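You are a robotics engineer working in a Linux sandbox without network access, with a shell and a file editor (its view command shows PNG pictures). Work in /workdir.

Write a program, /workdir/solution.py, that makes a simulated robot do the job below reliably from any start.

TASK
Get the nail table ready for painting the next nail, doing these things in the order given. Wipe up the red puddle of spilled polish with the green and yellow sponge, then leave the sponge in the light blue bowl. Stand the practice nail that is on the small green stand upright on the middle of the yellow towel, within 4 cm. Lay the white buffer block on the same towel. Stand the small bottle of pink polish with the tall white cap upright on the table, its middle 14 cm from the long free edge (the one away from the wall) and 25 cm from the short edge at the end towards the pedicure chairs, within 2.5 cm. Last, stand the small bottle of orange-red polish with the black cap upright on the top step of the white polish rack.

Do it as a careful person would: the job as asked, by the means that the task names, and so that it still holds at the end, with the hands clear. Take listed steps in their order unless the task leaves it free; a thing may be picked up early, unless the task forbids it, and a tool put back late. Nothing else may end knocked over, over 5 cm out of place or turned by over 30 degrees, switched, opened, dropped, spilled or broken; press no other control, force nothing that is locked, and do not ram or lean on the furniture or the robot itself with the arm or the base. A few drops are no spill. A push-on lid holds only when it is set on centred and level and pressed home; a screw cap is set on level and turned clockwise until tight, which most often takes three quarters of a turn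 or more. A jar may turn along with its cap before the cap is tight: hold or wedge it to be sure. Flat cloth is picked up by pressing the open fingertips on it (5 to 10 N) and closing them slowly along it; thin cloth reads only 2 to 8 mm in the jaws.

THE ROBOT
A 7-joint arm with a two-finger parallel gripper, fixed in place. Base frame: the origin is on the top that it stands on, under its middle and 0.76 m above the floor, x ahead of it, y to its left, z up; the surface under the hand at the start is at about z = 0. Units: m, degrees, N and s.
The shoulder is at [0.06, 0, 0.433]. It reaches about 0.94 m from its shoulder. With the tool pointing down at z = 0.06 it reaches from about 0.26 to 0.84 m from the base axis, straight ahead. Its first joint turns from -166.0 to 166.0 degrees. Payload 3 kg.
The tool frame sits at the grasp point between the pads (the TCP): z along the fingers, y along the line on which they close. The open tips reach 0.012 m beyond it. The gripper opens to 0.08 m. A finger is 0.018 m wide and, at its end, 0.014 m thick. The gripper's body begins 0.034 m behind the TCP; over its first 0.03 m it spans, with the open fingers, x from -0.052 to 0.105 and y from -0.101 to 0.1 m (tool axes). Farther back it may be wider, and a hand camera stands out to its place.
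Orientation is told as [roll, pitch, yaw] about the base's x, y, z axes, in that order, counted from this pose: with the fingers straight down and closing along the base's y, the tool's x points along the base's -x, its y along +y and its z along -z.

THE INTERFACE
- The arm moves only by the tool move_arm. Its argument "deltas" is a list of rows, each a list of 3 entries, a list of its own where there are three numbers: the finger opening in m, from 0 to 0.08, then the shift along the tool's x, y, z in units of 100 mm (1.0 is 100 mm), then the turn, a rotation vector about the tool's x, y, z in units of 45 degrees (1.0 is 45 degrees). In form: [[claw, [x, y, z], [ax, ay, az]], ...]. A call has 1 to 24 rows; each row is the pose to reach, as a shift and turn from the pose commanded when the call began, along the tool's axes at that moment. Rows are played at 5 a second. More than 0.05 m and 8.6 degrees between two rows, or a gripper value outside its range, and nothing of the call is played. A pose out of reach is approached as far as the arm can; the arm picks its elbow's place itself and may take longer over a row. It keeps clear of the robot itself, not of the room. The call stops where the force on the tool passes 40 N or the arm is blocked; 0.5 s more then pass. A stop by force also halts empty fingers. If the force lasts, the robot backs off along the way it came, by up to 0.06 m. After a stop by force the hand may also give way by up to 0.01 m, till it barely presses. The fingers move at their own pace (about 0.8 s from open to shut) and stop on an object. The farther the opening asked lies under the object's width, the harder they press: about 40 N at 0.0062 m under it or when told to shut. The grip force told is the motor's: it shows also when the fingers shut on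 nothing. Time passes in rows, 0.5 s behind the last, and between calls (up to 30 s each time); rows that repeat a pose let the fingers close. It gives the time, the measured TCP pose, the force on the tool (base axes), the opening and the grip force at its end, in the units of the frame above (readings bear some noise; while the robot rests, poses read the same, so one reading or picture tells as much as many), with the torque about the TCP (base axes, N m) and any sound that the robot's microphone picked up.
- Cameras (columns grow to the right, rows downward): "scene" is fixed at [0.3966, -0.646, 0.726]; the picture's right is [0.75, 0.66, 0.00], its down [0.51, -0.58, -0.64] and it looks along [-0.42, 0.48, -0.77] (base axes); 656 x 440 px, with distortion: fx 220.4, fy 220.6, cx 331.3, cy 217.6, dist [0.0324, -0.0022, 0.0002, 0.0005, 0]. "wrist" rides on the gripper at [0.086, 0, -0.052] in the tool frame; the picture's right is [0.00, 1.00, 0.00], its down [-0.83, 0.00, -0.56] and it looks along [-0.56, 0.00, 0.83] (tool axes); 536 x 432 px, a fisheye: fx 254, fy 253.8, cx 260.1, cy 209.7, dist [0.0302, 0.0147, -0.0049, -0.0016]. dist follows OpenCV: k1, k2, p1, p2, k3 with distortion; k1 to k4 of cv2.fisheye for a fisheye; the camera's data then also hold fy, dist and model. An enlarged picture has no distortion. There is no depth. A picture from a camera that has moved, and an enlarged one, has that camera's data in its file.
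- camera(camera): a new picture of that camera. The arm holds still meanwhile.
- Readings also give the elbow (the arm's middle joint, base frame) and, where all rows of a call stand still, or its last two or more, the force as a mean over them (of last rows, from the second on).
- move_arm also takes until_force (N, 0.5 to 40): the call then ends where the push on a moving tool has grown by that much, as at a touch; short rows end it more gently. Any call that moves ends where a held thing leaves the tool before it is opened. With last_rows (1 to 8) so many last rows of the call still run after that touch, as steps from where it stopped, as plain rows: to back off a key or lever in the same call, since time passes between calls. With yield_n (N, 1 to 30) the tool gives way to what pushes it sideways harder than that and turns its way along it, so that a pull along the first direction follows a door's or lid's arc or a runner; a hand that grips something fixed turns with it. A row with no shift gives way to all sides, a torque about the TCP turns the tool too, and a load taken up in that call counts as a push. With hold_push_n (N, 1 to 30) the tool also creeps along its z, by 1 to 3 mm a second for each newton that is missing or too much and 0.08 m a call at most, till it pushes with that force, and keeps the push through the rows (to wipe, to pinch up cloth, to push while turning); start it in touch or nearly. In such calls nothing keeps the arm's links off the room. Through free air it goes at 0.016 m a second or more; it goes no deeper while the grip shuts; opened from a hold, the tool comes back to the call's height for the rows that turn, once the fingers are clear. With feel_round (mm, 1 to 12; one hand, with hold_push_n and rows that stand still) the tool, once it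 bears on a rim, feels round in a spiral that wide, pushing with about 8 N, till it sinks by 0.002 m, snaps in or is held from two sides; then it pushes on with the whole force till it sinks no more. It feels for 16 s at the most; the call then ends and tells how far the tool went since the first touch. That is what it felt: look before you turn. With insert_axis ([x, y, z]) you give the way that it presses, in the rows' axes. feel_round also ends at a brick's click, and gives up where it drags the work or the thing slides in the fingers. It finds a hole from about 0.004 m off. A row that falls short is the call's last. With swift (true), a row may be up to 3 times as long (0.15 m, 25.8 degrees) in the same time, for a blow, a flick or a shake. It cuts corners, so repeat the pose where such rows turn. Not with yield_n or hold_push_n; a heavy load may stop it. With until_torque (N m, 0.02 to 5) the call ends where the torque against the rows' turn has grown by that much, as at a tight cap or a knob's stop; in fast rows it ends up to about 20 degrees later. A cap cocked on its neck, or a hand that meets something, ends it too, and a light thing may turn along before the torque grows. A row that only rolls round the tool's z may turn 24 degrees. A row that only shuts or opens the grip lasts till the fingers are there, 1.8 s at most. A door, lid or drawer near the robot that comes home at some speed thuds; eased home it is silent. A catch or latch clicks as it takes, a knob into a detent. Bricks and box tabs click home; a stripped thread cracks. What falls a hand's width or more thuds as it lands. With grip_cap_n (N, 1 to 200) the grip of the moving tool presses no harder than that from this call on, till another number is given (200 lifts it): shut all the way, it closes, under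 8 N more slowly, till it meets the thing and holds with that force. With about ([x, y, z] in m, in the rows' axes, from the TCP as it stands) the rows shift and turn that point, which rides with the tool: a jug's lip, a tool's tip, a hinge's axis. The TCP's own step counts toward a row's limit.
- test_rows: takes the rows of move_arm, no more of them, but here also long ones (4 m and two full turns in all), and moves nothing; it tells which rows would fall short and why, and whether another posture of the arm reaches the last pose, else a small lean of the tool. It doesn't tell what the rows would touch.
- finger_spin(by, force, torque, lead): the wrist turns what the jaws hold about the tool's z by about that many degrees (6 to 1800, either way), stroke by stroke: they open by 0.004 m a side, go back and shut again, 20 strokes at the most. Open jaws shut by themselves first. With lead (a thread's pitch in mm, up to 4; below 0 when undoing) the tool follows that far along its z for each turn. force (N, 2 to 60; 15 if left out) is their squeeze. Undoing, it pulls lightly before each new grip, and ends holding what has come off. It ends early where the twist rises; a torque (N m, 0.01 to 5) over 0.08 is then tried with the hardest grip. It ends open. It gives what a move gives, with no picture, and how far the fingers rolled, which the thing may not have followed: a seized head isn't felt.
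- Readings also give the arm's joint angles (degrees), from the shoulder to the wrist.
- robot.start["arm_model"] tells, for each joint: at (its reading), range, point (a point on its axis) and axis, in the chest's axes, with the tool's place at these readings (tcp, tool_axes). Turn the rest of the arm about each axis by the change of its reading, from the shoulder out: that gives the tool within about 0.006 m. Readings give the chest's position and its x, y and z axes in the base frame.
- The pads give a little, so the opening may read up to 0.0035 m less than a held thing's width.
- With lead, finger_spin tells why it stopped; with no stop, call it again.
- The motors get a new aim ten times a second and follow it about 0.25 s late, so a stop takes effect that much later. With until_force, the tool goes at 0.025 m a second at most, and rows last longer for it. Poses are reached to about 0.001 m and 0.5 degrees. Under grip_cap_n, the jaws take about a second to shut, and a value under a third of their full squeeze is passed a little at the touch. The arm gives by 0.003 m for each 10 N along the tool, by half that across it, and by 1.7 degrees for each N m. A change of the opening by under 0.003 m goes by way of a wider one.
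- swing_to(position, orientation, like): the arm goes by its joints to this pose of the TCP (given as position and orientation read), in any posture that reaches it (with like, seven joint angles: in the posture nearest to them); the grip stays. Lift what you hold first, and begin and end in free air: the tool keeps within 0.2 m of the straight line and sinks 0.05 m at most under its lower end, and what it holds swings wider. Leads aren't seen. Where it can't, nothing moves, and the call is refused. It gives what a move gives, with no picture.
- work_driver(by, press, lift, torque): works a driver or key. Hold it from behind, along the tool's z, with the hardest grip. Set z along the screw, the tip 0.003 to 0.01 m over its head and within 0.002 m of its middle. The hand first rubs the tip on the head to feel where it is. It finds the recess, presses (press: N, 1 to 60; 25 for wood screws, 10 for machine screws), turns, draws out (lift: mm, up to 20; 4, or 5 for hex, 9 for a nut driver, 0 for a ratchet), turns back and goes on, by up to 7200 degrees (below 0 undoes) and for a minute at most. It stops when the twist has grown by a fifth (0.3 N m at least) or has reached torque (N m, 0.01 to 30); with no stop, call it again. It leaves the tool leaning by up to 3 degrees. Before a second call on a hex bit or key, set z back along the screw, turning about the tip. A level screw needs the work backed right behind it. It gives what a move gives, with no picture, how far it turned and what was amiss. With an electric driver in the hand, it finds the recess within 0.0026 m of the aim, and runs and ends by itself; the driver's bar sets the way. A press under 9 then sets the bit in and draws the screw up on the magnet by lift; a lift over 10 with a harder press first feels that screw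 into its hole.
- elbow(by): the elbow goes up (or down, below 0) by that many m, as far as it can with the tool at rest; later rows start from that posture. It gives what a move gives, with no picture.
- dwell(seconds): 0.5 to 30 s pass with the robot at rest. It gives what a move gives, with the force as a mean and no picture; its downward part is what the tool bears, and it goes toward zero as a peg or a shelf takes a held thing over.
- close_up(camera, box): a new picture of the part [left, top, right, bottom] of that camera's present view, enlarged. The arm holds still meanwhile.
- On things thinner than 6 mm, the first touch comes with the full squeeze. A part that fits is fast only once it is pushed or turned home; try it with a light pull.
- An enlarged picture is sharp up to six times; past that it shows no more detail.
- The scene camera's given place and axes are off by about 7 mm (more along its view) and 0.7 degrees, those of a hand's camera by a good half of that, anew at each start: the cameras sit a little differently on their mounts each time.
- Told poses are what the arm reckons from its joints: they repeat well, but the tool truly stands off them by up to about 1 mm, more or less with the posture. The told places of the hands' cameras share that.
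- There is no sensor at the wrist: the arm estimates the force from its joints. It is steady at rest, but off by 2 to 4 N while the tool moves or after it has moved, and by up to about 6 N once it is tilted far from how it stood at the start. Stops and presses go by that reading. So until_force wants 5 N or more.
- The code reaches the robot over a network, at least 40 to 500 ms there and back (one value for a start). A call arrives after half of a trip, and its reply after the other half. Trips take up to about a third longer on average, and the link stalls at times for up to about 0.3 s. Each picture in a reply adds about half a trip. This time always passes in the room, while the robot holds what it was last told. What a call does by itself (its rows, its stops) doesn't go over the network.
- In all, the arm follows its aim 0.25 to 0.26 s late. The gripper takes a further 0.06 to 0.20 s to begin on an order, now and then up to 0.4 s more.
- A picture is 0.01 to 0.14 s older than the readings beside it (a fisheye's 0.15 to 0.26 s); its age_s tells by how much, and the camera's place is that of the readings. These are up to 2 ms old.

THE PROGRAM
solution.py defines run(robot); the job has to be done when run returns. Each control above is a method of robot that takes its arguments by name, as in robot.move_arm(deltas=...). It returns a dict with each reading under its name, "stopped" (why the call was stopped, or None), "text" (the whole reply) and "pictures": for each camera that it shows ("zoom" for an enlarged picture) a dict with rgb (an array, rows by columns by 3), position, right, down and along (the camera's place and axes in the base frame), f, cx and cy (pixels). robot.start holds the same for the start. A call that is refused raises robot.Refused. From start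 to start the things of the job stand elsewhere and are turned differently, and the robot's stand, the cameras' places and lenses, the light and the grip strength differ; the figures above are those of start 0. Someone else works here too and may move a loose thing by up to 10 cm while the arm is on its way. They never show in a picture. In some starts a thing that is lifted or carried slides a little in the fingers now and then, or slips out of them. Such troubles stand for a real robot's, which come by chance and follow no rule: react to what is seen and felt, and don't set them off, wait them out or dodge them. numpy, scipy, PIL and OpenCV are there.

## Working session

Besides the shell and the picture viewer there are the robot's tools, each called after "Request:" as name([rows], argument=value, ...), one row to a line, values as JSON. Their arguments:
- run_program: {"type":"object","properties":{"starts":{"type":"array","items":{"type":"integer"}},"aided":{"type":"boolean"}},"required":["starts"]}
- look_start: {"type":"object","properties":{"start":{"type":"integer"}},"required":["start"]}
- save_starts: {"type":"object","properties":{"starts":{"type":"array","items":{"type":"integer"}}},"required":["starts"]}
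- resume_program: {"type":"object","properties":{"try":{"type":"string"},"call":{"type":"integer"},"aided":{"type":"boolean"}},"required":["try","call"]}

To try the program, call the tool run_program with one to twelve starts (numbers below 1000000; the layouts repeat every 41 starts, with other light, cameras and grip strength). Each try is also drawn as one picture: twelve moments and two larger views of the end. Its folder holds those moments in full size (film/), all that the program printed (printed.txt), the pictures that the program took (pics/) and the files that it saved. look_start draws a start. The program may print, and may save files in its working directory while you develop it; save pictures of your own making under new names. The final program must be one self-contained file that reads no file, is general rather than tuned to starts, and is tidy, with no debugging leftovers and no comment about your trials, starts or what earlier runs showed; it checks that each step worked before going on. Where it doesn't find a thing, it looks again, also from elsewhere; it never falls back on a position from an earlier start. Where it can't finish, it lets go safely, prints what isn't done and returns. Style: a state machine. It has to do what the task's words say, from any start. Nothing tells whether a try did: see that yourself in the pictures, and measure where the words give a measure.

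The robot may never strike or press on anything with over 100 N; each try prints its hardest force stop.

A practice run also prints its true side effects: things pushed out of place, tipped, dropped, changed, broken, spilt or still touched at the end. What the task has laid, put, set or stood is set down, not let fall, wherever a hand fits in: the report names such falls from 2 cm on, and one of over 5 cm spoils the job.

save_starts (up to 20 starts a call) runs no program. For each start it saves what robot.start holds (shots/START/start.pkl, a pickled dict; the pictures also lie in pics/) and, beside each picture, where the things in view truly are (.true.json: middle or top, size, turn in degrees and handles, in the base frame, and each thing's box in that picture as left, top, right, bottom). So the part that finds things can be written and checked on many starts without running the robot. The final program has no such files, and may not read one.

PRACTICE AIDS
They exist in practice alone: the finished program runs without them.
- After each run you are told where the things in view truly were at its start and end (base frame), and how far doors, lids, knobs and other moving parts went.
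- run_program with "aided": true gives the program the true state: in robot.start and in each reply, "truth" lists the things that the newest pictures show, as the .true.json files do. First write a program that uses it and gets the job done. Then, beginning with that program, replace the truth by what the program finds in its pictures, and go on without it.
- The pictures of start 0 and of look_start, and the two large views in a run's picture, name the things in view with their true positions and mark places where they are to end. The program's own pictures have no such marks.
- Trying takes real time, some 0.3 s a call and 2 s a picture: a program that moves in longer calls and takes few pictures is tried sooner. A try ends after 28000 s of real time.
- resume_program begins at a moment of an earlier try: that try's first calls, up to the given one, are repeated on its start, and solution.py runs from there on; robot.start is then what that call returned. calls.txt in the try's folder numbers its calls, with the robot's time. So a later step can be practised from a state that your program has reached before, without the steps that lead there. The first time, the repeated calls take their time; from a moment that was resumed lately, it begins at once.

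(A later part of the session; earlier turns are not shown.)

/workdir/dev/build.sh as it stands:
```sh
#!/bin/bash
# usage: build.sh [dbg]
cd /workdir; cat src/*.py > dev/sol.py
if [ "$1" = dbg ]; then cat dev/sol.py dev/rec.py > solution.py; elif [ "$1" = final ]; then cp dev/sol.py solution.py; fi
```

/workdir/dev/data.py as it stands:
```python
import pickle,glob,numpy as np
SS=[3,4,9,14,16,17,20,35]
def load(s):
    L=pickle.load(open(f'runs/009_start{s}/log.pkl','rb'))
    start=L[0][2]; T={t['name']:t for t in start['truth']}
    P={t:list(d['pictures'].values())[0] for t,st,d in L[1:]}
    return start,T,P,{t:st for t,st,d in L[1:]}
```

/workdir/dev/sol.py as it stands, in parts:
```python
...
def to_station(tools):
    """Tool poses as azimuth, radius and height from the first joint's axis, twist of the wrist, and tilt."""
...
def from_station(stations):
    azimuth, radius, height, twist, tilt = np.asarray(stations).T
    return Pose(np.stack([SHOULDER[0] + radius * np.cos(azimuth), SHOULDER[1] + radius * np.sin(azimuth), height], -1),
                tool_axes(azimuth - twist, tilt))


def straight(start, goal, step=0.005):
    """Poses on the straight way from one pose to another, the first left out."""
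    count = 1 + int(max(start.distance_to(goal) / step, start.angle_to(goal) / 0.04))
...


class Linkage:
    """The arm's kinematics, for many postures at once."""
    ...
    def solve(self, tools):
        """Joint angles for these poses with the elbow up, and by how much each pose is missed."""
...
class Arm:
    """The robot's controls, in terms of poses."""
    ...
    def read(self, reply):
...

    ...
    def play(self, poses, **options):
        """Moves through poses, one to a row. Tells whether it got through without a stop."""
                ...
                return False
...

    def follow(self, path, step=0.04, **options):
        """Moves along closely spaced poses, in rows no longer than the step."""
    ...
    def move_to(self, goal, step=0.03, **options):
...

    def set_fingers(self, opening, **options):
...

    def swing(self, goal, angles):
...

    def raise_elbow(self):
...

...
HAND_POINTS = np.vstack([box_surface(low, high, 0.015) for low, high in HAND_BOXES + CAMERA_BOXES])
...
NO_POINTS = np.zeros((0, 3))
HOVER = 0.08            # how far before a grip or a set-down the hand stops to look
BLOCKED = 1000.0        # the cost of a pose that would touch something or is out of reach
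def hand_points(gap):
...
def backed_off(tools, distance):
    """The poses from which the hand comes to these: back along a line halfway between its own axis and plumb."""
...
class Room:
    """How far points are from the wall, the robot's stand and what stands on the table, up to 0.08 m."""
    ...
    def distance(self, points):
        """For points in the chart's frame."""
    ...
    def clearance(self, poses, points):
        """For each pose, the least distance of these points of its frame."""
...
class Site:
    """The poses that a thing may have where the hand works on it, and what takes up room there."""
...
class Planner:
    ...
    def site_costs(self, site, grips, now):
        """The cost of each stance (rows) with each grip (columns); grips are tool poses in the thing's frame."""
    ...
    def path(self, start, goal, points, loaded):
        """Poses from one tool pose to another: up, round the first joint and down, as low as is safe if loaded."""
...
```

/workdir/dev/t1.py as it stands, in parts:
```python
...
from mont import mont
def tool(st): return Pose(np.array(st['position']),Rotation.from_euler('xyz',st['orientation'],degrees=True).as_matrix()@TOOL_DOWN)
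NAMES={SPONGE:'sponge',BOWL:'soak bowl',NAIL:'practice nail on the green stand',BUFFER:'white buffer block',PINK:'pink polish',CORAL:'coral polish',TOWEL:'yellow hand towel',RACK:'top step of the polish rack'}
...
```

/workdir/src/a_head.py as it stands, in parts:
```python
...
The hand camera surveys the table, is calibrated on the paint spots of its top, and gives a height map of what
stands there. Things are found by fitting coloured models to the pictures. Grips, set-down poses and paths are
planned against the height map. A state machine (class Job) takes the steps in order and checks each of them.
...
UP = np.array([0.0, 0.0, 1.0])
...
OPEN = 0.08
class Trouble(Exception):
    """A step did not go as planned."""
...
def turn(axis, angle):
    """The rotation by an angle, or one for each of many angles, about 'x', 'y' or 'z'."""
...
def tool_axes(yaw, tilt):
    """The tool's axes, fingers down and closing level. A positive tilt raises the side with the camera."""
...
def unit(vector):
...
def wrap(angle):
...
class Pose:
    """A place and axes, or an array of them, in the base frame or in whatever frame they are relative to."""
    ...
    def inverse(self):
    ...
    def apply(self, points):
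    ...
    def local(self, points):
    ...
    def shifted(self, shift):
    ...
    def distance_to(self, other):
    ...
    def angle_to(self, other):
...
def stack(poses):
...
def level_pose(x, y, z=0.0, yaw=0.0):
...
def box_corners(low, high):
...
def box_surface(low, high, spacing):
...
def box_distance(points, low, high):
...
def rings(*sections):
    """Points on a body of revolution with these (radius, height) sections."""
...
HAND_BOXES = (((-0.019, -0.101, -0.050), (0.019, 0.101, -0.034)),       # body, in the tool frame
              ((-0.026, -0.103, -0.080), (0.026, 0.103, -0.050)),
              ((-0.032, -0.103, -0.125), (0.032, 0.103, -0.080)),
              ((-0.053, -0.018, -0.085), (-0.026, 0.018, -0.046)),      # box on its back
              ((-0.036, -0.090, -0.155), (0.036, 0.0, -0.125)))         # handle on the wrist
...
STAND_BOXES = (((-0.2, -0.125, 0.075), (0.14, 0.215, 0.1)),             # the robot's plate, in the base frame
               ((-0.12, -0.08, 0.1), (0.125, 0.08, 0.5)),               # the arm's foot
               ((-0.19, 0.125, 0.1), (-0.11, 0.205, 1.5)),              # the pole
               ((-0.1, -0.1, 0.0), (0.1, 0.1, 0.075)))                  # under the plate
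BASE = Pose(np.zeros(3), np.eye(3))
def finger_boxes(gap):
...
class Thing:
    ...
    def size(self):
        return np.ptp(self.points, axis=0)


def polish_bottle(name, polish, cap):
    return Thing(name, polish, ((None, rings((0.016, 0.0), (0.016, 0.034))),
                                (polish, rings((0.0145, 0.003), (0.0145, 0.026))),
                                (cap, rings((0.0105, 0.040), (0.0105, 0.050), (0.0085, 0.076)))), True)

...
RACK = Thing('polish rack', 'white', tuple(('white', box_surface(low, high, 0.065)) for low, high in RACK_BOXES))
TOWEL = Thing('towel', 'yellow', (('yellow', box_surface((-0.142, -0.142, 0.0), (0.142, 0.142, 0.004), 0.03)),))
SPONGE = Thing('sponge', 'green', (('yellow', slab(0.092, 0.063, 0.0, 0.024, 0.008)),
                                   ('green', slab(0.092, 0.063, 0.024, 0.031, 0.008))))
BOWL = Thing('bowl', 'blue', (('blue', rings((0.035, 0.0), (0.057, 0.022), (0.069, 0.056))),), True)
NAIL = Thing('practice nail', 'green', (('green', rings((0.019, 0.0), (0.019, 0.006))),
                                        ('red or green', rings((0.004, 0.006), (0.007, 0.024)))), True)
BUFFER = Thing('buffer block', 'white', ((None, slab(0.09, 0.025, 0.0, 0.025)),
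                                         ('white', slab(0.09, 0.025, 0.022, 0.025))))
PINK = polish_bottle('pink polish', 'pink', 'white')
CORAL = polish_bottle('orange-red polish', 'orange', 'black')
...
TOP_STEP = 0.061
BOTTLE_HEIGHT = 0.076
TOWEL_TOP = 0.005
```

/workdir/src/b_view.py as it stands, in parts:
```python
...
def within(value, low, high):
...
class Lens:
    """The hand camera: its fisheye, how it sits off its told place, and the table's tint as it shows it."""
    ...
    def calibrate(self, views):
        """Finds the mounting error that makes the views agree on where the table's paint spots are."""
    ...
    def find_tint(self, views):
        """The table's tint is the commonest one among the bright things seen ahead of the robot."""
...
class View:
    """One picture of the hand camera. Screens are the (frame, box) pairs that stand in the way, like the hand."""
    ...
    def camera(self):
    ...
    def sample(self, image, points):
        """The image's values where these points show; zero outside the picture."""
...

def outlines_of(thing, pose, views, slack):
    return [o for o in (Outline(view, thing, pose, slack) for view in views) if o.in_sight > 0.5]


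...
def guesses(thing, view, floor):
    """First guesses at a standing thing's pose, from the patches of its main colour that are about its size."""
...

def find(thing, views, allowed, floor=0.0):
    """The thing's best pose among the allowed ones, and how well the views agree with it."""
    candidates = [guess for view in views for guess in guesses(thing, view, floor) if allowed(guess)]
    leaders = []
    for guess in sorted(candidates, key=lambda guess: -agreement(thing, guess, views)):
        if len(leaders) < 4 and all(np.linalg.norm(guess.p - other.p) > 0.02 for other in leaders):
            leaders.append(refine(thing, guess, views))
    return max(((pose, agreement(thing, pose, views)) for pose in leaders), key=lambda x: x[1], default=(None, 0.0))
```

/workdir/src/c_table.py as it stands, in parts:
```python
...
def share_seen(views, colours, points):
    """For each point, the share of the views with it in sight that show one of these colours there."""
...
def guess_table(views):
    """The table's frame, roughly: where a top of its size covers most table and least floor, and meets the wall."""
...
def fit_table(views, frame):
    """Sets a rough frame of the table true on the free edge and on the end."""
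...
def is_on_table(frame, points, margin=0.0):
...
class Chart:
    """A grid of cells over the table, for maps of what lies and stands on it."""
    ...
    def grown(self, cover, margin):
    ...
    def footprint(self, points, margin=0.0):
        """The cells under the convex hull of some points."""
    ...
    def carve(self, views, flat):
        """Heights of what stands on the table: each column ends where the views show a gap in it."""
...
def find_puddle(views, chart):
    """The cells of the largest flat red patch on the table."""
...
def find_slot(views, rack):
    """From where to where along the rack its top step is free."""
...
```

View /workdir/dev/m.png

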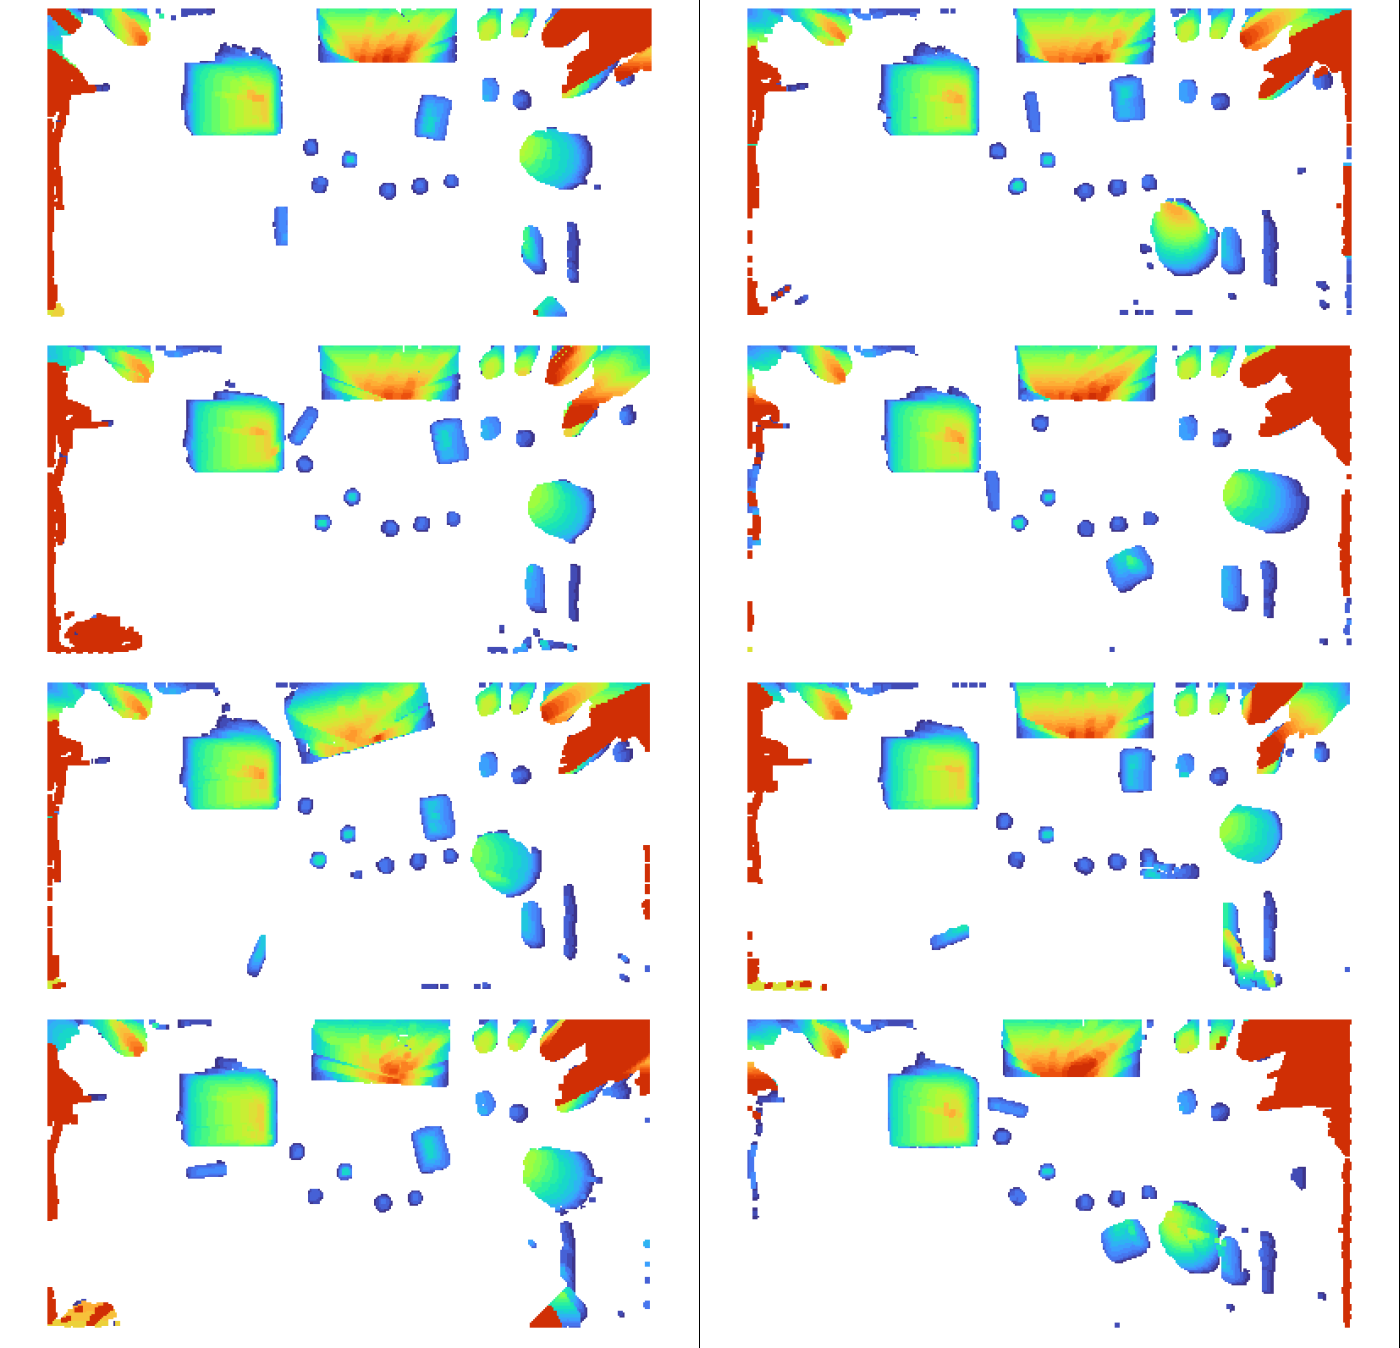

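```bash
cd /workdir; python3 - <<'E'
s=open('src/b_view.py').read()
s=s.replace('''def find(thing, views, allowed, floor=0.0):''','''def find(thing, views, allowed, floor=0.0, hints=()):''')
s=s.replace('''    candidates = [guess for view in views for guess in guesses(thing, view, floor) if allowed(guess)]
''','''    candidates = [guess for view in views for guess in guesses(thing, view, floor) if allowed(guess)] + list(hints)
''')
s=s.replace("if o.in_sight > 0.5]","if o.in_sight > least]").replace('''def outlines_of(thing, pose, views, slack):
''','''def outlines_of(thing, pose, views, slack):
    least = 0.5 if len(views) > 1 else 0.25
''')
open('src/b_view.py','w').write(s)
s=open('src/a_head.py').read()
s=s.replace('''        return np.ptp(self.points, axis=0)
''','''        return np.ptp(self.points, axis=0)

    @property
    def bulk(self):
        """Closely spaced points on its outside."""
        return self.points if self.is_round else box_surface(self.points.min(0), self.points.max(0), 0.016)
''')
open('src/a_head.py','w').write(s)
E
cat > src/f_scene.py <<'E'


# ------------------------------------------------------------------------------------------------ what is known

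THINGS = (TOWEL, RACK, BOWL, SPONGE, NAIL, BUFFER, PINK, CORAL)
FOUND = 0.5             # the least agreement of the views for a thing to count as found


class Scene:
    """What is known of the table and of the things on it."""

    def __init__(self, table):
        self.table = table
        self.chart = Chart(table)
        self.room = Room(self.chart)
        self.clutter = self.chart.on_table * np.float32(Chart.TALLEST)
        self.poses = {}
        self.puddle = None
        self.slot = None

    def is_in(self, thing, point):
        """Whether a point lies over or under one of the known things."""
        return thing in self.poses and box_distance(self.poses[thing].local(point)[:2], thing.points.min(0)[:2],
                                                    thing.points.max(0)[:2]) < 0

    def locate(self, thing, views, near=None, radius=0.14):
        """Looks for a thing, all over the table or round a pose, and keeps its pose. Tells whether it is found."""
        def allowed(pose):
            if not is_on_table(self.table, pose.p) or near is not None and pose.distance_to(near) > radius:
                return False
            if thing is RACK:
                return pose.R[:, 0] @ self.table.R[:, 0] > 0
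            return pose.p[2] > 0.03 or not self.is_in(RACK, pose.p)

        pose, score = find(thing, views, allowed, *(() if near is None else (near.p[2], [near])))
        if score < FOUND:
            return False
        if near is not None and not thing.is_round and thing is not RACK:
            symmetry = 4 if thing is TOWEL else 2
            pose = Pose(pose.p, turn('z', wrap(symmetry * (pose.yaw - near.yaw)) / symmetry) @ near.R)
        self.poses[thing] = pose
        return True

    def map_clutter(self, views):
        """Maps what stands on the table besides the known things."""
        chart = self.chart
        towel = chart.footprint(self.poses[TOWEL].apply(TOWEL.points), 0.024)
        self.clutter = chart.carve(views, towel | chart.grown(self.puddle, 0.012))
        fringe = np.zeros(chart.shape, bool)
        for thing, pose in self.poses.items():
            points = pose.apply(thing.points)
            self.clutter[chart.footprint(points, 0.024 if thing is TOWEL else 0.008)] = 0
            fringe |= chart.footprint(points, 0.06 if thing in (BOWL, RACK) else 0.028)
        labels, _ = ndimage.label(self.clutter > 0)
        self.clutter[~np.isin(labels, labels[~fringe])] = 0

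    def solids(self, thing):
        """The convex bodies that a known thing takes up, as points in its own frame."""
        if thing is BOWL:
            rim = rings((0.062, 0.056), (0.072, 0.056)).reshape(2, -1, 3)
            return [rim[:, [index - 1, index]].reshape(-1, 3) for index in range(rim.shape[1])]
        solids = [points for _, points in thing.parts]
        if thing is RACK:
            top = TOP_STEP + BOTTLE_HEIGHT
            solids.append(box_corners((-0.078, -0.15, 0.0), (-0.046, 0.15, 0.012 + BOTTLE_HEIGHT)))
            solids += [box_corners((-0.014, low, 0.0), (0.016, high, top))
                       for low, high in ((-0.16, self.slot[0] - 0.006), (self.slot[1] + 0.006, 0.16)) if high > low]
        return solids

    def furnish(self, without=None):
        """Makes the room hold the clutter and the known things, but for one."""
        heights = self.clutter.copy()
        for thing, pose in self.poses.items():
            if thing not in (without, TOWEL):
                for points in map(pose.apply, self.solids(thing)):
                    np.maximum(heights, self.chart.footprint(points) * np.float32(points[:, 2].max()), out=heights)
        self.room.furnish(heights)
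E
cat > src/g_job.py <<'E'


# ----------------------------------------------------------------------------------------------------- the job

PINK_PLACE = (0.14, -0.25, 0.0)         # in the table's frame
STROKE = 0.035                          # of the sponge, to each side
YAWS = np.radians(np.arange(0, 360, 10))
SETBACKS = 6                            # allowed for each chore

# Where the hand looks from: x, y and z in the table's frame, and yaw to it and tilt in degrees.
LOOKOUTS = ((0.38, -1.02, 0.36, -90, 5), (0.42, -1.18, 0.33, 30, 5), (0.47, -0.98, 0.33, 90, 0),
            (0.50, -0.75, 0.31, 180, 0), (0.30, -0.42, 0.40, 90, 12), (0.26, -0.26, 0.33, 20, 0),
            (0.50, -0.52, 0.31, -40, 0), (0.56, -0.72, 0.27, 0, 8))


@dataclass(frozen=True)
class Chore:
    """A thing to be moved, and how it is held."""
    thing: Thing
    words: str
    base: Thing                         # what it goes on or in, or None for the table
    width: float                        # between the fingers
    gaps: tuple                         # least and most that the fingers read when they hold it
    force: float
    height: float                       # of the grip above its foot
    tilts: tuple                        # of the hand, in degrees
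    offsets: tuple = (0.0,)             # of the grip along the thing

    def grips(self):
        """The tool's possible poses in the thing's frame, and a cost for each."""
        offset, tilt = (grid.ravel() for grid in np.meshgrid(self.offsets, np.radians(self.tilts)))
        height = np.maximum(self.height, 0.0015 + 0.012 * np.cos(tilt) + 0.009 * abs(np.sin(tilt)))
        grips = Pose(np.c_[offset, 0 * offset, height], tool_axes(0.0, tilt))
        room = box_distance(grips.apply(HAND_POINTS), self.thing.points.min(0), self.thing.points.max(0)).min(1)
        return grips, (tilt / 0.35) ** 2 + (offset / 0.015) ** 2 + BLOCKED * (room < 0.004)


TILTS = tuple(range(-50, 61, 10))
CHORES = (Chore(SPONGE, 'leave the sponge in the bowl', BOWL, 0.06, (0.028, 0.064), 10, 0.025,
                (-20, -10, 0, 10, 20, 30), (-0.012, 0.0, 0.012)),
          Chore(NAIL, 'stand the practice nail on the middle of the towel', TOWEL, 0.038, (0.030, 0.041), 15, 0.0, TILTS),
          Chore(BUFFER, 'lay the buffer block on the towel', TOWEL, 0.025, (0.020, 0.029), 20, 0.016, TILTS,
                (-0.03, -0.015, 0.0, 0.015, 0.03)),
          Chore(PINK, 'stand the pink polish at its place', None, 0.022, (0.014, 0.025), 20, 0.058, TILTS),
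          Chore(CORAL, "stand the orange-red polish on the rack's top step", RACK, 0.022, (0.014, 0.025), 20, 0.058,
                TILTS))


class State(Enum):
    """Each state but the last is a method of Job, which gives the next state."""
    SURVEY = auto()
    SEARCH = auto()
    REACH = auto()
    GRIP = auto()
    WIPE = auto()
    CHECK_WIPE = auto()
    CARRY = auto()
    SET_DOWN = auto()
    CHECK_PLACE = auto()
    RECOVER = auto()
    GIVE_UP = auto()
    WITHDRAW = auto()
    DONE = auto()


class Job:
    def __init__(self, robot):
        self.robot, self.arm, self.linkage = robot, Arm(robot), Linkage(robot.start)
        picture = robot.start['pictures']['wrist']
        self.lens = Lens(picture)
        self.eye = self.arm.pose.local(picture['position'])
        self.scene = self.planner = None
        self.chores = list(CHORES)          # still to do
        self.spill = None                   # the chart's cells that are still red
        self.wipes = 0
        self.held = None                    # the tool's pose in the frame of the thing that it holds
        self.goal = self.next_hold = self.opening = None
        self.setbacks = 0

    @property
    def chore(self):
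        return self.chores[0]

    @property
    def must_wipe(self):
        return self.spill is None or self.spill.any()

    def run(self):
        state = State.SURVEY
        while state is not State.DONE:
            try:
                state = getattr(self, state.name.lower())()
            except (Trouble, self.robot.Refused) as trouble:
                print(f'{state.name}: {trouble}')
                self.setbacks += 1
                if state in (State.GIVE_UP, State.WITHDRAW):
                    state = State.DONE
                else:
                    state = State.RECOVER if self.setbacks <= SETBACKS else State.GIVE_UP
        undone = ['wipe up the puddle'] * bool(self.must_wipe) + [chore.words for chore in self.chores]
        print('Not done: ' + '; '.join(undone) + '.' if undone else 'The table is ready.')

    # ---- looking and moving

    def look(self):
        tool = self.arm.pose
        screens = [(tool, box) for box in finger_boxes(self.arm.gap) + HAND_BOXES[:3]]
        screens += [(BASE, box) for box in STAND_BOXES]
        if self.held is not None:
            points = self.chore.thing.points
            screens.append((tool @ self.held.inverse(), (points.min(0) - 0.003, points.max(0) + 0.003)))
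        return View(self.arm.picture(), self.lens, screens)

    def is_holding(self):
        return self.arm.claw == 0 and within(self.arm.gap, *self.chore.gaps)

    def check_hold(self):
        if self.held is not None and not self.is_holding():
            raise Trouble(f'the {self.chore.thing.name} has left the fingers')

    def travel(self, goal):
        points = hand_points(self.arm.gap)
        if self.held is not None:
            points = np.vstack([points, self.held.local(self.chore.thing.bulk)])
        self.scene.furnish(None if self.held is None else self.chore.thing)
        for _ in range(2):
            arrived = self.arm.follow(self.planner.path(self.arm.pose, goal, points, self.held is not None))
            self.check_hold()
            if arrived:
                return
            if self.arm.stopped:
                break
            self.arm.raise_elbow()
        raise Trouble(f'the hand did not get there ({self.arm.stopped})')

    def back_off(self, distance=HOVER):
        self.arm.move_to(backed_off(self.arm.pose, distance), 0.02)

    def choose(self, site, grips, grip_costs=0.0):
        """The best stance at a site, and the grip that goes with it."""
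        costs = self.planner.site_costs(site, grips, self.arm.pose) + grip_costs
        stance, grip = np.unravel_index(costs.argmin(), costs.shape)
        if costs[stance, grip] >= BLOCKED:
            raise Trouble('the hand has no room there, or cannot reach it')
        return site.stances[stance], grips[grip]

    def look_at(self, point, others=(), distance=0.28):
        """Takes a view of a point from where nothing hides it, away from the other views."""
        axes = tool_axes(0.0, np.radians([-20, 0, 20, 40]))
        grips = Pose(-axes @ (self.eye + distance * unit(np.array([-0.3, 0.0, 1.0]))), axes)
        stances = level_pose(*point, YAWS[::2])
        self.scene.furnish(None if self.held is None else self.chore.thing)
        eyes = (stances[:, None] @ grips).apply(self.eye[None])
        sight_lines = point + np.linspace(0.25, 0.6, 8)[:, None] * (eyes - point)
        costs = 20.0 * (self.scene.room.distance(self.scene.chart.frame.local(sight_lines)).min(-1) < 4)
        for view in others:
            costs += 15 * np.exp(-np.linalg.norm(eyes[..., 0, :] - view.camera.p, axis=-1) / 0.1)
        stance, grip = self.choose(Site(stances, self.arm.gap, NO_POINTS), grips, costs + [1, 0, 0.5, 2])
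        self.travel(stance @ grip)
        return self.look()

    def look_all_round(self):
        """Takes a view from each lookout, drawn into the arm's easy reach."""
        views = []
        for x, y, z, yaw, tilt in LOOKOUTS:
            tool = self.scene.table @ Pose(np.array([x, y, z]), tool_axes(np.radians(yaw), np.radians(tilt)))
            self.travel(from_station(to_station(tool).clip([-2, 0.33, 0, -3.3, -1], [2, 0.62, 1, 1.7, 1])))
            views.append(self.look())
        return views

    # ---- where things go

    def wipe_site(self):
        cells = self.scene.chart.points[self.spill]
        stances = level_pose(*(cells.min(0) + cells.max(0)) / 2, YAWS)
        breadth = np.ptp(stances.inverse().apply(cells)[..., 1], axis=1)
        sweep = list(itertools.product((-STROKE, STROKE), (-0.014, 0.014), (0.0,)))
        return Site(stances, 0.05, SPONGE.bulk, sweep, 100 * breadth)

    def place_site(self):
        chore, poses = self.chore, self.scene.poses
        gap, load = min(chore.width + 0.016, 0.066), chore.thing.bulk
        if chore.thing is SPONGE:
            return Site(poses[BOWL] @ level_pose(0, 0, 0.018, YAWS), gap, NO_POINTS)
        if chore.thing is NAIL:
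            return Site(poses[TOWEL] @ level_pose(0, 0, TOWEL_TOP, YAWS), gap, load)
        if chore.thing is BUFFER:
            x, y, yaw = (grid.ravel() for grid in np.meshgrid(*[[-0.07, 0.0, 0.07]] * 2, np.radians(range(0, 360, 30))))
            stances = level_pose(x, y, TOWEL_TOP, yaw)[np.hypot(x, y) > 0]
            return Site(poses[TOWEL] @ stances, gap, load,
                        preference=60 * abs(stances.apply(load)[..., :2]).max((1, 2)).clip(0.09))
        if chore.thing is PINK:
            return Site(self.scene.table @ level_pose(*PINK_PLACE, YAWS), gap, load)
        along = np.mean(self.scene.slot)
        return Site(poses[RACK] @ level_pose(0, along, TOP_STEP, YAWS), gap, load[load[:, 2] > 0.02])

    def is_in_place(self):
        thing, poses = self.chore.thing, self.scene.poses
        base = self.scene.table if self.chore.base is None else poses[self.chore.base]
        x, y, z = base.local(poses[thing].p)
        if thing is BUFFER:
            return abs(base.local(poses[thing].apply(thing.points))[:, :2]).max() < 0.135
        if thing is PINK:
            return np.hypot(x - PINK_PLACE[0], y - PINK_PLACE[1]) < 0.012
        if thing is CORAL:
            return abs(x) < 0.014 and abs(y) < 0.145 and z > TOP_STEP / 2
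        return np.hypot(x, y) < 0.025

    # ---- the states

    def survey(self):
        """Finds the table, calibrates the camera, finds the things and maps the rest."""
        arm, views = self.arm, []
        azimuth, radius, _, twist, tilt = to_station(arm.pose)
        arm.move_to(from_station([azimuth, min(radius, 0.38), 0.38, twist, tilt]), 0.04)
        for azimuth in (65, 5, -55):
            lookout = from_station([[np.radians(azimuth), 0.27, 0.42, 0.0, np.radians(22)]])
            arm.swing(lookout[0], self.linkage.solve(lookout)[0][0])
            views.append(self.look())
        self.lens.find_tint(views)
        self.lens.calibrate(views)
        self.settle(guess_table(views))
        for _ in range(2):
            views += self.look_all_round()
            self.lens.calibrate(views)
            self.settle(fit_table(views, self.scene.table))
            missing = [thing.name for thing in THINGS if not self.scene.locate(thing, views)]
            if not missing:
                break
        else:
            raise Trouble('not found: ' + ', '.join(missing))
        self.scene.slot = find_slot(views, self.scene.poses[RACK])
        self.spill = self.scene.puddle = find_puddle(views, self.scene.chart)
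        self.scene.map_clutter(views)
        return State.REACH

    def settle(self, table):
        self.scene = Scene(table)
        self.planner = Planner(self.linkage, self.scene.room)

    def search(self):
        """Looks for the chore's thing: round where it was last, then all over the table."""
        thing, views = self.chore.thing, []
        last = level_pose(*self.scene.poses.pop(thing).p[:2])
        for _ in range(3):
            views.append(self.look_at(last.p, views))
            if len(views) > 1 and self.scene.locate(thing, views, last, 0.3):
                return State.REACH
        if self.scene.locate(thing, views + self.look_all_round()):
            return State.REACH
        self.scene.poses[thing] = last
        raise Trouble(f'the {thing.name} is not found')

    def plan_grip(self):
        """Chooses a grip that suits both the place where the thing is and those where it goes."""
        chore, now = self.chore, self.arm.pose
        pose = self.scene.poses[chore.thing]
        self.scene.furnish(chore.thing)
        grips, costs = chore.grips()
        for site in [self.place_site()] + ([self.wipe_site()] if self.must_wipe else []):
            costs = costs + self.planner.site_costs(site, grips, now).min(0)
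        stances = pose @ level_pose(0, 0, 0, YAWS if chore.thing.is_round else np.array([0, np.pi]))
        options = []
        for skew in np.radians([0, 20, -20, 40, -40] if chore.thing is BUFFER else [0]):
            opening = min(OPEN, chore.width / np.cos(skew) + 0.018 * abs(np.tan(skew)) + 0.02)
            skewed = Pose(grips.p, turn('z', skew) @ grips.R)
            total = self.planner.site_costs(Site(stances, opening, chore.thing.bulk), skewed, now) + costs
            stance, grip = np.unravel_index(total.argmin(), total.shape)
            options.append((total.min() + 20 * abs(skew), stances[stance] @ skewed[grip], grips[grip], opening))
        cost, self.goal, self.next_hold, self.opening = min(options, key=lambda option: option[0])
        if cost >= BLOCKED:
            raise Trouble(f'the hand has no room to take the {chore.thing.name}')

    def reach(self):
        """Brings the hand over the thing and looks whether it is still there."""
        thing = self.chore.thing
        for _ in range(4):
            before = self.scene.poses[thing]
            self.plan_grip()
            self.travel(backed_off(self.goal, HOVER))
            if not self.scene.locate(thing, [self.look()], before):
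                return State.SEARCH
            after = self.scene.poses[thing]
            if after.distance_to(before) < 0.006 and after.angle_to(before) < 0.1:
                self.goal = after @ before.inverse() @ self.goal
                return State.GRIP
        raise Trouble(f'the {thing.name} is seen at a new place each time')

    def grip(self):
        arm = self.arm
        arm.claw = self.opening
        arm.move_to(backed_off(self.goal, 0.05))
        arm.move_to(self.goal, 0.005, until_force=7)
        if arm.pose.distance_to(self.goal) > 0.004:
            raise Trouble(f'the hand was stopped on its way down ({arm.stopped})')
        arm.set_fingers(0.0, grip_cap_n=self.chore.force)
        if not self.is_holding():
            raise Trouble(f'the fingers read {arm.gap:.3f} m on the {self.chore.thing.name}')
        self.held = self.next_hold
        self.back_off()
        self.check_hold()
        return State.WIPE if self.must_wipe else State.CARRY

    def touch_down(self, goal):
        """Lowers the held thing to a pose, and on till it is felt to rest."""
        arm = self.arm
        arm.move_to(backed_off(goal, 0.03), 0.02)
        self.check_hold()
        way = stack([straight(arm.pose, goal.shifted(0.012 * UP)),
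                     straight(goal.shifted(0.012 * UP), goal.shifted(-0.012 * UP), 0.002)])
        arm.follow(way, 0.004, until_force=5)
        self.check_hold()
        if arm.pose.p[2] > goal.p[2] + 0.003:
            arm.move_to(goal.shifted(-0.012 * UP), 0.003, until_force=5)
            self.check_hold()
        if arm.pose.p[2] > goal.p[2] + 0.022:
            raise Trouble(f'the {self.chore.thing.name} met something on its way down')

    def wipe(self):
        """Rubs the sponge to and fro over what is red, in lanes."""
        self.scene.furnish(SPONGE)
        stance, _ = self.choose(self.wipe_site(), self.held[None])
        across = stance.local(self.scene.chart.points[self.spill])[:, 1]
        side = np.clip(np.ptp(across) / 2 - 0.018, 0.004, 0.02)
        self.travel(backed_off(stance @ self.held, HOVER))
        self.touch_down(stance @ self.held)
        middle = self.arm.pose.shifted(-0.003 * UP)
        shifts = [(0.0, 0.0, 0.0)]
        for lane in (0.0, side, -side):
            shifts += [(along * STROKE / 2, lane, 0.0) for along in (1, 2, 1, 0, -1, -2, -1, 0) * 2]
        shifts = (np.array(shifts + [(0.0, 0.0, 0.0)]) + np.r_[0, across.min() + np.ptp(across) / 2, 0]) @ stance.R.T
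        rubbed = self.arm.play(stack([middle.shifted(shift) for shift in shifts]))
        self.check_hold()
        if not rubbed:
            raise Trouble(f'the wiping was stopped ({self.arm.stopped})')
        self.wipes += 1
        self.back_off()
        return State.CHECK_WIPE

    def check_wipe(self):
        chart, puddle = self.scene.chart, self.scene.puddle
        views = []
        while len(views) < 3:
            views.append(self.look_at(chart.points[puddle].mean(0), views, 0.24))
            if np.any([view.sample(view.valid, chart.points[puddle]) for view in views], 0).mean() > 0.98:
                break
        red = (share_seen(views, ('reddish',), chart.points) > 0.5) & chart.grown(puddle, 0.008)
        is_clean = red.sum() < 0.04 * puddle.sum()
        if not is_clean and self.wipes < 4:
            self.spill = red
            return State.WIPE
        if red.sum() > 0.15 * puddle.sum():
            raise Trouble('the puddle does not come off')
        self.spill = np.zeros_like(red)
        return State.CARRY

    def carry(self):
        """Brings the thing over its place and looks whether what it goes on is still there."""
        chore, poses = self.chore, self.scene.poses
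        for _ in range(4):
            self.scene.furnish(chore.thing)
            site = self.place_site()
            stance, _ = self.choose(site, self.held[None])
            self.goal, self.opening = stance @ self.held, site.gap
            self.travel(backed_off(self.goal, HOVER))
            if chore.base is None:
                return State.SET_DOWN
            before, views = poses[chore.base], [self.look()]
            while not self.scene.locate(chore.base, views, before):
                if len(views) == 4:
                    raise Trouble(f'the {chore.base.name} is not found')
                views.append(self.look_at(before.p, views, 0.35))
            if len(views) == 1 and poses[chore.base].distance_to(before) < 0.02 * chore.base.size.max() + 0.004:
                return State.SET_DOWN
        raise Trouble(f'the {chore.base.name} is seen at a new place each time')

    def set_down(self):
        self.touch_down(self.goal)
        self.let_go()
        return State.CHECK_PLACE

    def let_go(self):
        pose = self.arm.pose @ self.held.inverse()
        self.scene.poses[self.chore.thing] = level_pose(*pose.p[:2], (self.goal @ self.held.inverse()).p[2], pose.yaw)
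        self.arm.set_fingers(self.opening)
        self.held = None
        self.back_off()

    def check_place(self):
        thing = self.chore.thing
        expected, views = self.scene.poses[thing], [self.look()]
        while not self.scene.locate(thing, views, expected, 0.05):
            if len(views) == 3:
                return State.SEARCH
            views.append(self.look_at(expected.p, views))
        if not self.is_in_place():
            raise Trouble(f'the {thing.name} is not at its place')
        self.chores.pop(0)
        self.setbacks = 0
        return State.REACH if self.chores else State.WITHDRAW

    def recover(self):
        """Gets the hand clear, and goes on with the thing in it or looks for the thing."""
        if self.spill is None:
            return State.SURVEY
        if self.held is None or not self.is_holding():
            self.held = None
            self.arm.set_fingers(max(self.opening or OPEN, self.arm.gap))
        self.back_off(np.clip(0.16 - self.arm.pose.p[2], 0.01, HOVER))
        if self.held is None:
            return State.SEARCH
        return State.WIPE if self.must_wipe else State.CARRY

    def give_up(self):
        """Sets a held thing down on free table."""
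        if self.held is not None and self.is_holding():
            self.scene.furnish(self.chore.thing)
            spots = self.scene.chart.points[::12, ::12].reshape(-1, 3)
            spots = spots[is_on_table(self.scene.table, spots, 0.08)]
            spots = np.repeat(spots[np.linalg.norm(spots - self.arm.pose.p, axis=1).argsort()[:60]], 6, axis=0)
            stances = level_pose(*spots.T, np.resize(YAWS[::6], len(spots)))
            stance, _ = self.choose(Site(stances, OPEN, self.chore.thing.bulk), self.held[None])
            self.goal, self.opening = stance @ self.held, min(OPEN, self.chore.width + 0.02)
            self.travel(backed_off(self.goal, HOVER))
            self.touch_down(self.goal)
            self.let_go()
        return State.WITHDRAW

    def withdraw(self):
        if self.scene is not None:
            azimuth, _, _, twist, _ = to_station(self.arm.pose)
            self.travel(from_station([azimuth, 0.38, 0.32, np.clip(twist, -3.0, 1.4), 0.0]))
        return State.DONE


def run(robot):
    Job(robot).run()
E
cat > dev/rec.py <<'E'


# ======== practice wrapper ========
import pickle, traceback, resource
np.set_printoptions(precision=4, suppress=True, linewidth=220)
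TRUE = {'sponge': 'sponge', 'bowl': 'soak bowl', 'practice nail': 'practice nail on the green stand', 'buffer block': 'white buffer block', 'pink polish': 'pink polish', 'orange-red polish': 'coral polish', 'towel': 'yellow hand towel', 'polish rack': 'top step of the polish rack'}
_log = None; _truth = {}
def log(*a): print(*a, file=_log, flush=True)
def fmt(t): s = to_station(t); return f'p={t.p.round(3)} az={np.degrees(s[0]):.0f} r={s[1]:.2f} tw={np.degrees(s[3]):.0f} tilt={np.degrees(s[4]):.0f}'
class Rec:
    def __init__(s, robot, f):
        s.r = robot; s.f = f; s.start = robot.start; s.Refused = robot.Refused; s.n = 0; s.put('start', {}, robot.start)
    def put(s, name, kw, d):
        if s.f: pickle.dump((name, kw, d), s.f); s.f.flush()
        for t in d.get('truth', []) if isinstance(d, dict) else []:
            o = _truth.get(t['name']); c = lambda t: np.array(t.get('centre') or t.get('top'))
            if o and 'pictures' in d and np.linalg.norm(c(o) - c(t)) > 0.006 and 'cap' not in t['name']: log('      truth:', t['name'], c(o), '->', c(t), 'tilt', t.get('tilt'))
            _truth[t['name']] = t
    def __getattr__(s, name):
        def call(**kw):
            s.n += 1
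            try: d = getattr(s.r, name)(**kw)
            except s.Refused as e:
                s.put(name, kw, str(e)); log(f'   {s.n} {name} REFUSED', e); raise
            if 'position' in d:
                o = {k: v for k, v in kw.items() if k not in ('deltas', 'position', 'orientation', 'like')}
                log(f"   {s.n} {name[:5]} {len(kw.get('deltas', []))} t={d['time_s']:.0f} p={np.array(d['position'])} F={np.round(d['ft_force'], 1)} gap={d['finger_gap']:.4f} q={np.round(d['joint angles']).astype(int)} {o or ''} {d['stopped'] or ''}")
            else: log(f'   {s.n} {name}')
            s.put(name, kw, d)
            return d
        return call
def _wrap(cls, name, after):
    f = getattr(cls, name)
    def g(self, *a, **k):
        r = f(self, *a, **k); after(self, r, *a, **k); return r
    setattr(cls, name, g)
_find = find
def find(thing, views, *a, **k):
    pose, sc = _find(thing, views, *a, **k); t = _truth.get(TRUE[thing.name])
    err = '' if t is None or pose is None else (1000 * (pose.p[:2] - (t.get('centre') or t['top'])[:2])).round(1)
    log(f'  find {thing.name} n={len(views)} score={sc:.2f}', None if pose is None else f'{pose.p.round(3)} yaw={np.degrees(pose.yaw):.0f} up={pose.R[2,2]:.2f}', 'err', err)
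    return pose, sc
for _s in State:
    if _s is not State.DONE:
        def _mk(f, n):
            def g(self):
                log(f'{n} [{self.chores[0].thing.name if self.chores else ""}] cpu={time.process_time():.0f}')
                try: return f(self)
                except Exception as e: log('!!!', repr(e)); raise
            return g
        setattr(Job, _s.name.lower(), _mk(getattr(Job, _s.name.lower()), _s.name))
_wrap(Job, 'plan_grip', lambda s, r: log('  grip plan', fmt(s.goal), 'hold', s.next_hold.p, 'open', round(s.opening, 3), 'clear', s.scene.room.clearance(s.goal[None], hand_points(s.opening))))
_wrap(Job, 'choose', lambda s, r, site, *a: log('  chosen', fmt(r[0] @ r[1]), 'clear', s.scene.room.clearance((r[0] @ r[1])[None], hand_points(site.gap))))
_wrap(Planner, 'path', lambda s, r, a, b, pts, ld: log(f'  path n={len(r)} top={r.p[:,2].max():.2f} clear={s.room.clearance(r, pts).min():.3f}'))
_wrap(Lens, 'calibrate', lambda s, r, v: log('  cal', (s.error * 1000).round(1)))
def run(robot, record=True):
    global _log
    _log = open('log.txt' if record else '/workdir/dev/replay.txt', 'w')
    job = Job(Rec(robot, open('rec.pkl', 'wb') if record else None))
    try: job.run()
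    except Exception: log(traceback.format_exc()); print('CRASH')
    log('END cpu', time.process_time(), 'mem', resource.getrusage(0).ru_maxrss >> 10)
    return job
E
cat > dev/t7.py <<'E'
import sys; sys.path.insert(0,'dev')
from t1 import *
np.set_printoptions(precision=3,suppress=True,linewidth=200)
def fmt(t): s = to_station(t); return f'r={s[1]:.2f} tw={np.degrees(s[3]):.0f} tilt={np.degrees(s[4]):.0f}'
for s in SS:
    start,T,P,lens,V=views(s); A=list(V.values())[:8]; lens.find_tint(A[:3]); lens.calibrate(A); f=fit_table(A,guess_table(A[:3]))
    class R: pass
    R.start=start; job=Job(R); job.settle(f); sc=job.scene
    print(s,[sc.locate(t,A) for t in THINGS]); sc.slot=find_slot(A,sc.poses[RACK]); job.spill=sc.puddle=find_puddle(A,sc.chart); sc.map_clutter(A)
    while job.chores:
        t0=time.time(); th=job.chore.thing; o=th.name[:6]
        try:
            job.plan_grip(); o+=f' pick {fmt(job.goal)} off={job.next_hold.p[0]} op={job.opening:.3f} c={sc.room.clearance(job.goal[None],hand_points(job.opening))}'
            sc.furnish(); p=job.planner.path(job.arm.pose,backed_off(job.goal,HOVER),hand_points(.08),False); job.arm.pose=p[-1]; o+=f' top {p.p[:,2].max():.2f}'
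            job.held=job.next_hold; sc.furnish(th)
            for site in ([job.wipe_site()] if th is SPONGE else [])+[job.place_site()]:
                st,_=job.choose(site,job.held[None]); g=st@job.held; pts=np.vstack([hand_points(.04),job.held.local(th.bulk)])
                p=job.planner.path(job.arm.pose,backed_off(g,HOVER),pts,True); job.arm.pose=p[-1]
                o+=f' | {fmt(g)} c={sc.room.clearance(g[None],hand_points(site.gap))} top {p.p[:,2].max():.2f} pc={sc.room.clearance(p,pts).min():.3f}'
            sc.poses[th]=st
        except Trouble as e: o+=' !!! '+str(e)
        print('  ',o,f'{time.time()-t0:.1f}s'); job.chores.pop(0); job.spill=job.spill*False; job.held=None
E
dev/build.sh; python3 dev/t7.py
```

```text
3 [True, True, True, True, True, True, True, True]
   sponge pick r=0.32 tw=10 tilt=10 off=0.0 op=0.080 c=[0.031] top 0.26 | r=0.33 tw=13 tilt=10 c=[0.062] top 0.10 pc=0.073 | r=0.35 tw=14 tilt=10 c=[0.004] top 0.13 pc=0.040 0.5s
   practi pick r=0.37 tw=5 tilt=10 off=0.0 op=0.058 c=[0.016] top 0.13 | r=0.79 tw=-175 tilt=10 c=[0.08] top 0.16 pc=0.037 0.4s
   buffer pick r=0.35 tw=-102 tilt=0 off=0.0 op=0.045 c=[0.056] top 0.10 | r=0.72 tw=-106 tilt=0 c=[0.016] top 0.10 pc=0.046 1.0s
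   pink p pick r=0.30 tw=-94 tilt=10 off=0.0 op=0.042 c=[0.044] top 0.14 | r=0.67 tw=-88 tilt=10 c=[0.08] top 0.14 pc=0.070 0.4s
   orange pick r=0.29 tw=-88 tilt=-20 off=0.0 op=0.042 c=[0.048] top 0.16 | r=0.58 tw=21 tilt=-20 c=[0.008] top 0.20 pc=0.022 0.4s
4 [True, True, True, True, True, True, True, True]
   sponge pick r=0.38 tw=-30 tilt=10 off=0.0 op=0.080 c=[0.022] top 0.28 | r=0.31 tw=-22 tilt=10 c=[0.033] top 0.10 pc=0.048 | r=0.28 tw=-64 tilt=10 c=[0.004] top 0.12 pc=0.036 0.5s
   practi pick r=0.27 tw=-54 tilt=10 off=0.0 op=0.058 c=[0.009] top 0.13 | r=0.63 tw=-48 tilt=10 c=[0.08] top 0.23 pc=0.030 0.4s
   buffer pick r=0.32 tw=-178 tilt=0 off=0.0 op=0.045 c=[0.024] top 0.23 | r=0.66 tw=-174 tilt=0 c=[0.02] top 0.23 pc=0.032 0.9s
   pink p pick r=0.17 tw=54 tilt=40 off=0.0 op=0.042 c=[0.016] top 0.23 | r=0.50 tw=44 tilt=40 c=[0.032] top 0.19 pc=0.031 0.4s
   orange pick r=0.20 tw=-171 tilt=-30 off=0.0 op=0.042 c=[0.069] top 0.23 | r=0.53 tw=5 tilt=-30 c=[0.011] top 0.20 pc=0.042 0.4s
9 [True, True, True, True, True, True, True, True]
   sponge !!! the hand has no room to take the sponge 0.3s
   practi pick r=0.40 tw=-27 tilt=-10 off=0.0 op=0.058 c=[0.011] top 0.36 | r=0.78 tw=-23 tilt=-10 c=[0.071] top 0.16 pc=0.033 0.4s
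   buffer pick r=0.47 tw=-71 tilt=-20 off=0.0 op=0.068 c=[0.016] top 0.23 | r=0.71 tw=-105 tilt=-20 c=[0.016] top 0.19 pc=0.028 0.9s
   pink p pick r=0.29 tw=-109 tilt=-20 off=0.0 op=0.042 c=[0.029] top 0.19 | r=0.66 tw=-86 tilt=-20 c=[0.029] top 0.14 pc=0.041 0.3s
   orange pick r=0.27 tw=-144 tilt=-20 off=0.0 op=0.042 c=[0.072] top 0.19 | r=0.56 tw=20 tilt=-20 c=[0.01] top 0.20 pc=0.022 0.4s
14 [True, True, True, True, True, True, True, True]
   sponge pick r=0.27 tw=-16 tilt=10 off=0.012 op=0.080 c=[0.022] top 0.32 | r=0.35 tw=-27 tilt=10 c=[0.043] top 0.10 pc=0.044 | r=0.59 tw=-31 tilt=10 c=[0.004] top 0.12 pc=0.040 0.6s
   practi pick r=0.38 tw=-13 tilt=0 off=0.0 op=0.058 c=[0.016] top 0.12 | r=0.54 tw=-12 tilt=0 c=[0.08] top 0.23 pc=0.052 0.3s
   buffer pick r=0.21 tw=9 tilt=20 off=-0.015 op=0.045 c=[0.004] top 0.34 | r=0.51 tw=16 tilt=20 c=[0.024] top 0.28 pc=0.020 0.9s
   pink p pick r=0.14 tw=14 tilt=40 off=0.0 op=0.042 c=[0.013] top 0.23 | r=0.41 tw=15 tilt=40 c=[0.035] top 0.19 pc=0.034 0.4s
   orange pick r=0.21 tw=-168 tilt=-30 off=0.0 op=0.042 c=[0.061] top 0.23 | r=0.53 tw=4 tilt=-30 c=[0.012] top 0.20 pc=0.038 0.4s
16 [True, True, True, True, True, True, True, True]
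   sponge pick r=0.30 tw=-46 tilt=10 off=0.0 op=0.080 c=[0.048] top 0.23 | r=0.31 tw=-21 tilt=10 c=[0.06] top 0.10 pc=0.062 | r=0.35 tw=-23 tilt=10 c=[0.004] top 0.12 pc=0.036 0.5s
   practi pick r=0.30 tw=-52 tilt=0 off=0.0 op=0.058 c=[0.012] top 0.13 | r=0.64 tw=-47 tilt=0 c=[0.08] top 0.23 pc=0.036 0.4s
   buffer pick r=0.27 tw=-3 tilt=40 off=0.03 op=0.068 c=[0.006] top 0.10 | r=0.56 tw=-107 tilt=40 c=[0.021] top 0.10 pc=0.000 0.9s
   pink p pick r=0.17 tw=57 tilt=40 off=0.0 op=0.042 c=[0.014] top 0.23 | r=0.51 tw=54 tilt=40 c=[0.08] top 0.19 pc=0.042 0.4s
   orange pick r=0.20 tw=2 tilt=30 off=0.0 op=0.042 c=[0.064] top 0.23 | r=0.49 tw=-142 tilt=30 c=[0.019] top 0.20 pc=0.037 0.4s
17 [True, True, True, True, True, True, True, True]
   sponge !!! the hand has no room to take the sponge 0.4s
   practi !!! the hand has no room to take the practice nail 0.2s
   buffer pick r=0.51 tw=-15 tilt=-10 off=0.0 op=0.045 c=[0.08] top 0.28 | r=0.79 tw=-9 tilt=-10 c=[0.08] top 0.10 pc=0.080 1.3s
   pink p pick r=0.38 tw=-13 tilt=0 off=0.0 op=0.042 c=[0.036] top 0.14 | r=0.75 tw=-17 tilt=0 c=[0.057] top 0.14 pc=0.057 0.4s
   orange pick r=0.34 tw=-52 tilt=-20 off=0.0 op=0.042 c=[0.03] top 0.14 | r=0.60 tw=29 tilt=-20 c=[0.008] top 0.20 pc=0.026 0.4s
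20 [True, True, True, True, True, True, True, True]
   sponge pick r=0.21 tw=-6 tilt=20 off=-0.012 op=0.080 c=[0.01] top 0.31 | r=0.29 tw=25 tilt=20 c=[0.06] top 0.10 pc=0.041 | r=0.28 tw=-26 tilt=20 c=[0.004] top 0.16 pc=0.037 0.5s
   practi pick r=0.41 tw=-120 tilt=30 off=0.0 op=0.058 c=[0.004] top 0.23 | r=0.82 tw=-181 tilt=30 c=[0.08] top 0.19 pc=0.037 0.4s
   buffer pick r=0.61 tw=-41 tilt=40 off=0.03 op=0.053 c=[0.017] top 0.10 | r=0.75 tw=-100 tilt=40 c=[0.021] top 0.10 pc=0.032 1.0s
   pink p pick r=0.33 tw=-99 tilt=-10 off=0.0 op=0.042 c=[0.037] top 0.14 | r=0.71 tw=-94 tilt=-10 c=[0.036] top 0.14 pc=0.044 0.4s
   orange pick r=0.29 tw=-94 tilt=-20 off=0.0 op=0.042 c=[0.059] top 0.16 | r=0.55 tw=51 tilt=-20 c=[0.013] top 0.20 pc=0.026 0.4s
35 [True, True, True, True, True, True, True, True]
   sponge pick r=0.35 tw=-15 tilt=0 off=0.0 op=0.080 c=[0.024] top 0.36 | r=0.40 tw=-41 tilt=0 c=[0.055] top 0.13 pc=0.038 | r=0.50 tw=-37 tilt=0 c=[0.004] top 0.12 pc=0.031 0.5s
   practi pick r=0.29 tw=-112 tilt=-10 off=0.0 op=0.058 c=[0.008] top 0.13 | r=0.45 tw=-117 tilt=-10 c=[0.08] top 0.23 pc=0.044 0.4s
   buffer pick r=0.36 tw=112 tilt=40 off=0.0 op=0.053 c=[0.012] top 0.23 | r=0.42 tw=-18 tilt=40 c=[0.016] top 0.23 pc=0.034 1.0s
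   pink p pick r=0.17 tw=-22 tilt=40 off=0.0 op=0.042 c=[0.013] top 0.23 | r=0.30 tw=-23 tilt=40 c=[0.043] top 0.23 pc=0.040 0.4s
   orange pick r=0.26 tw=-158 tilt=-20 off=0.0 op=0.042 c=[0.049] top 0.23 | r=0.53 tw=7 tilt=-20 c=[0.009] top 0.20 pc=0.022 0.4s
```

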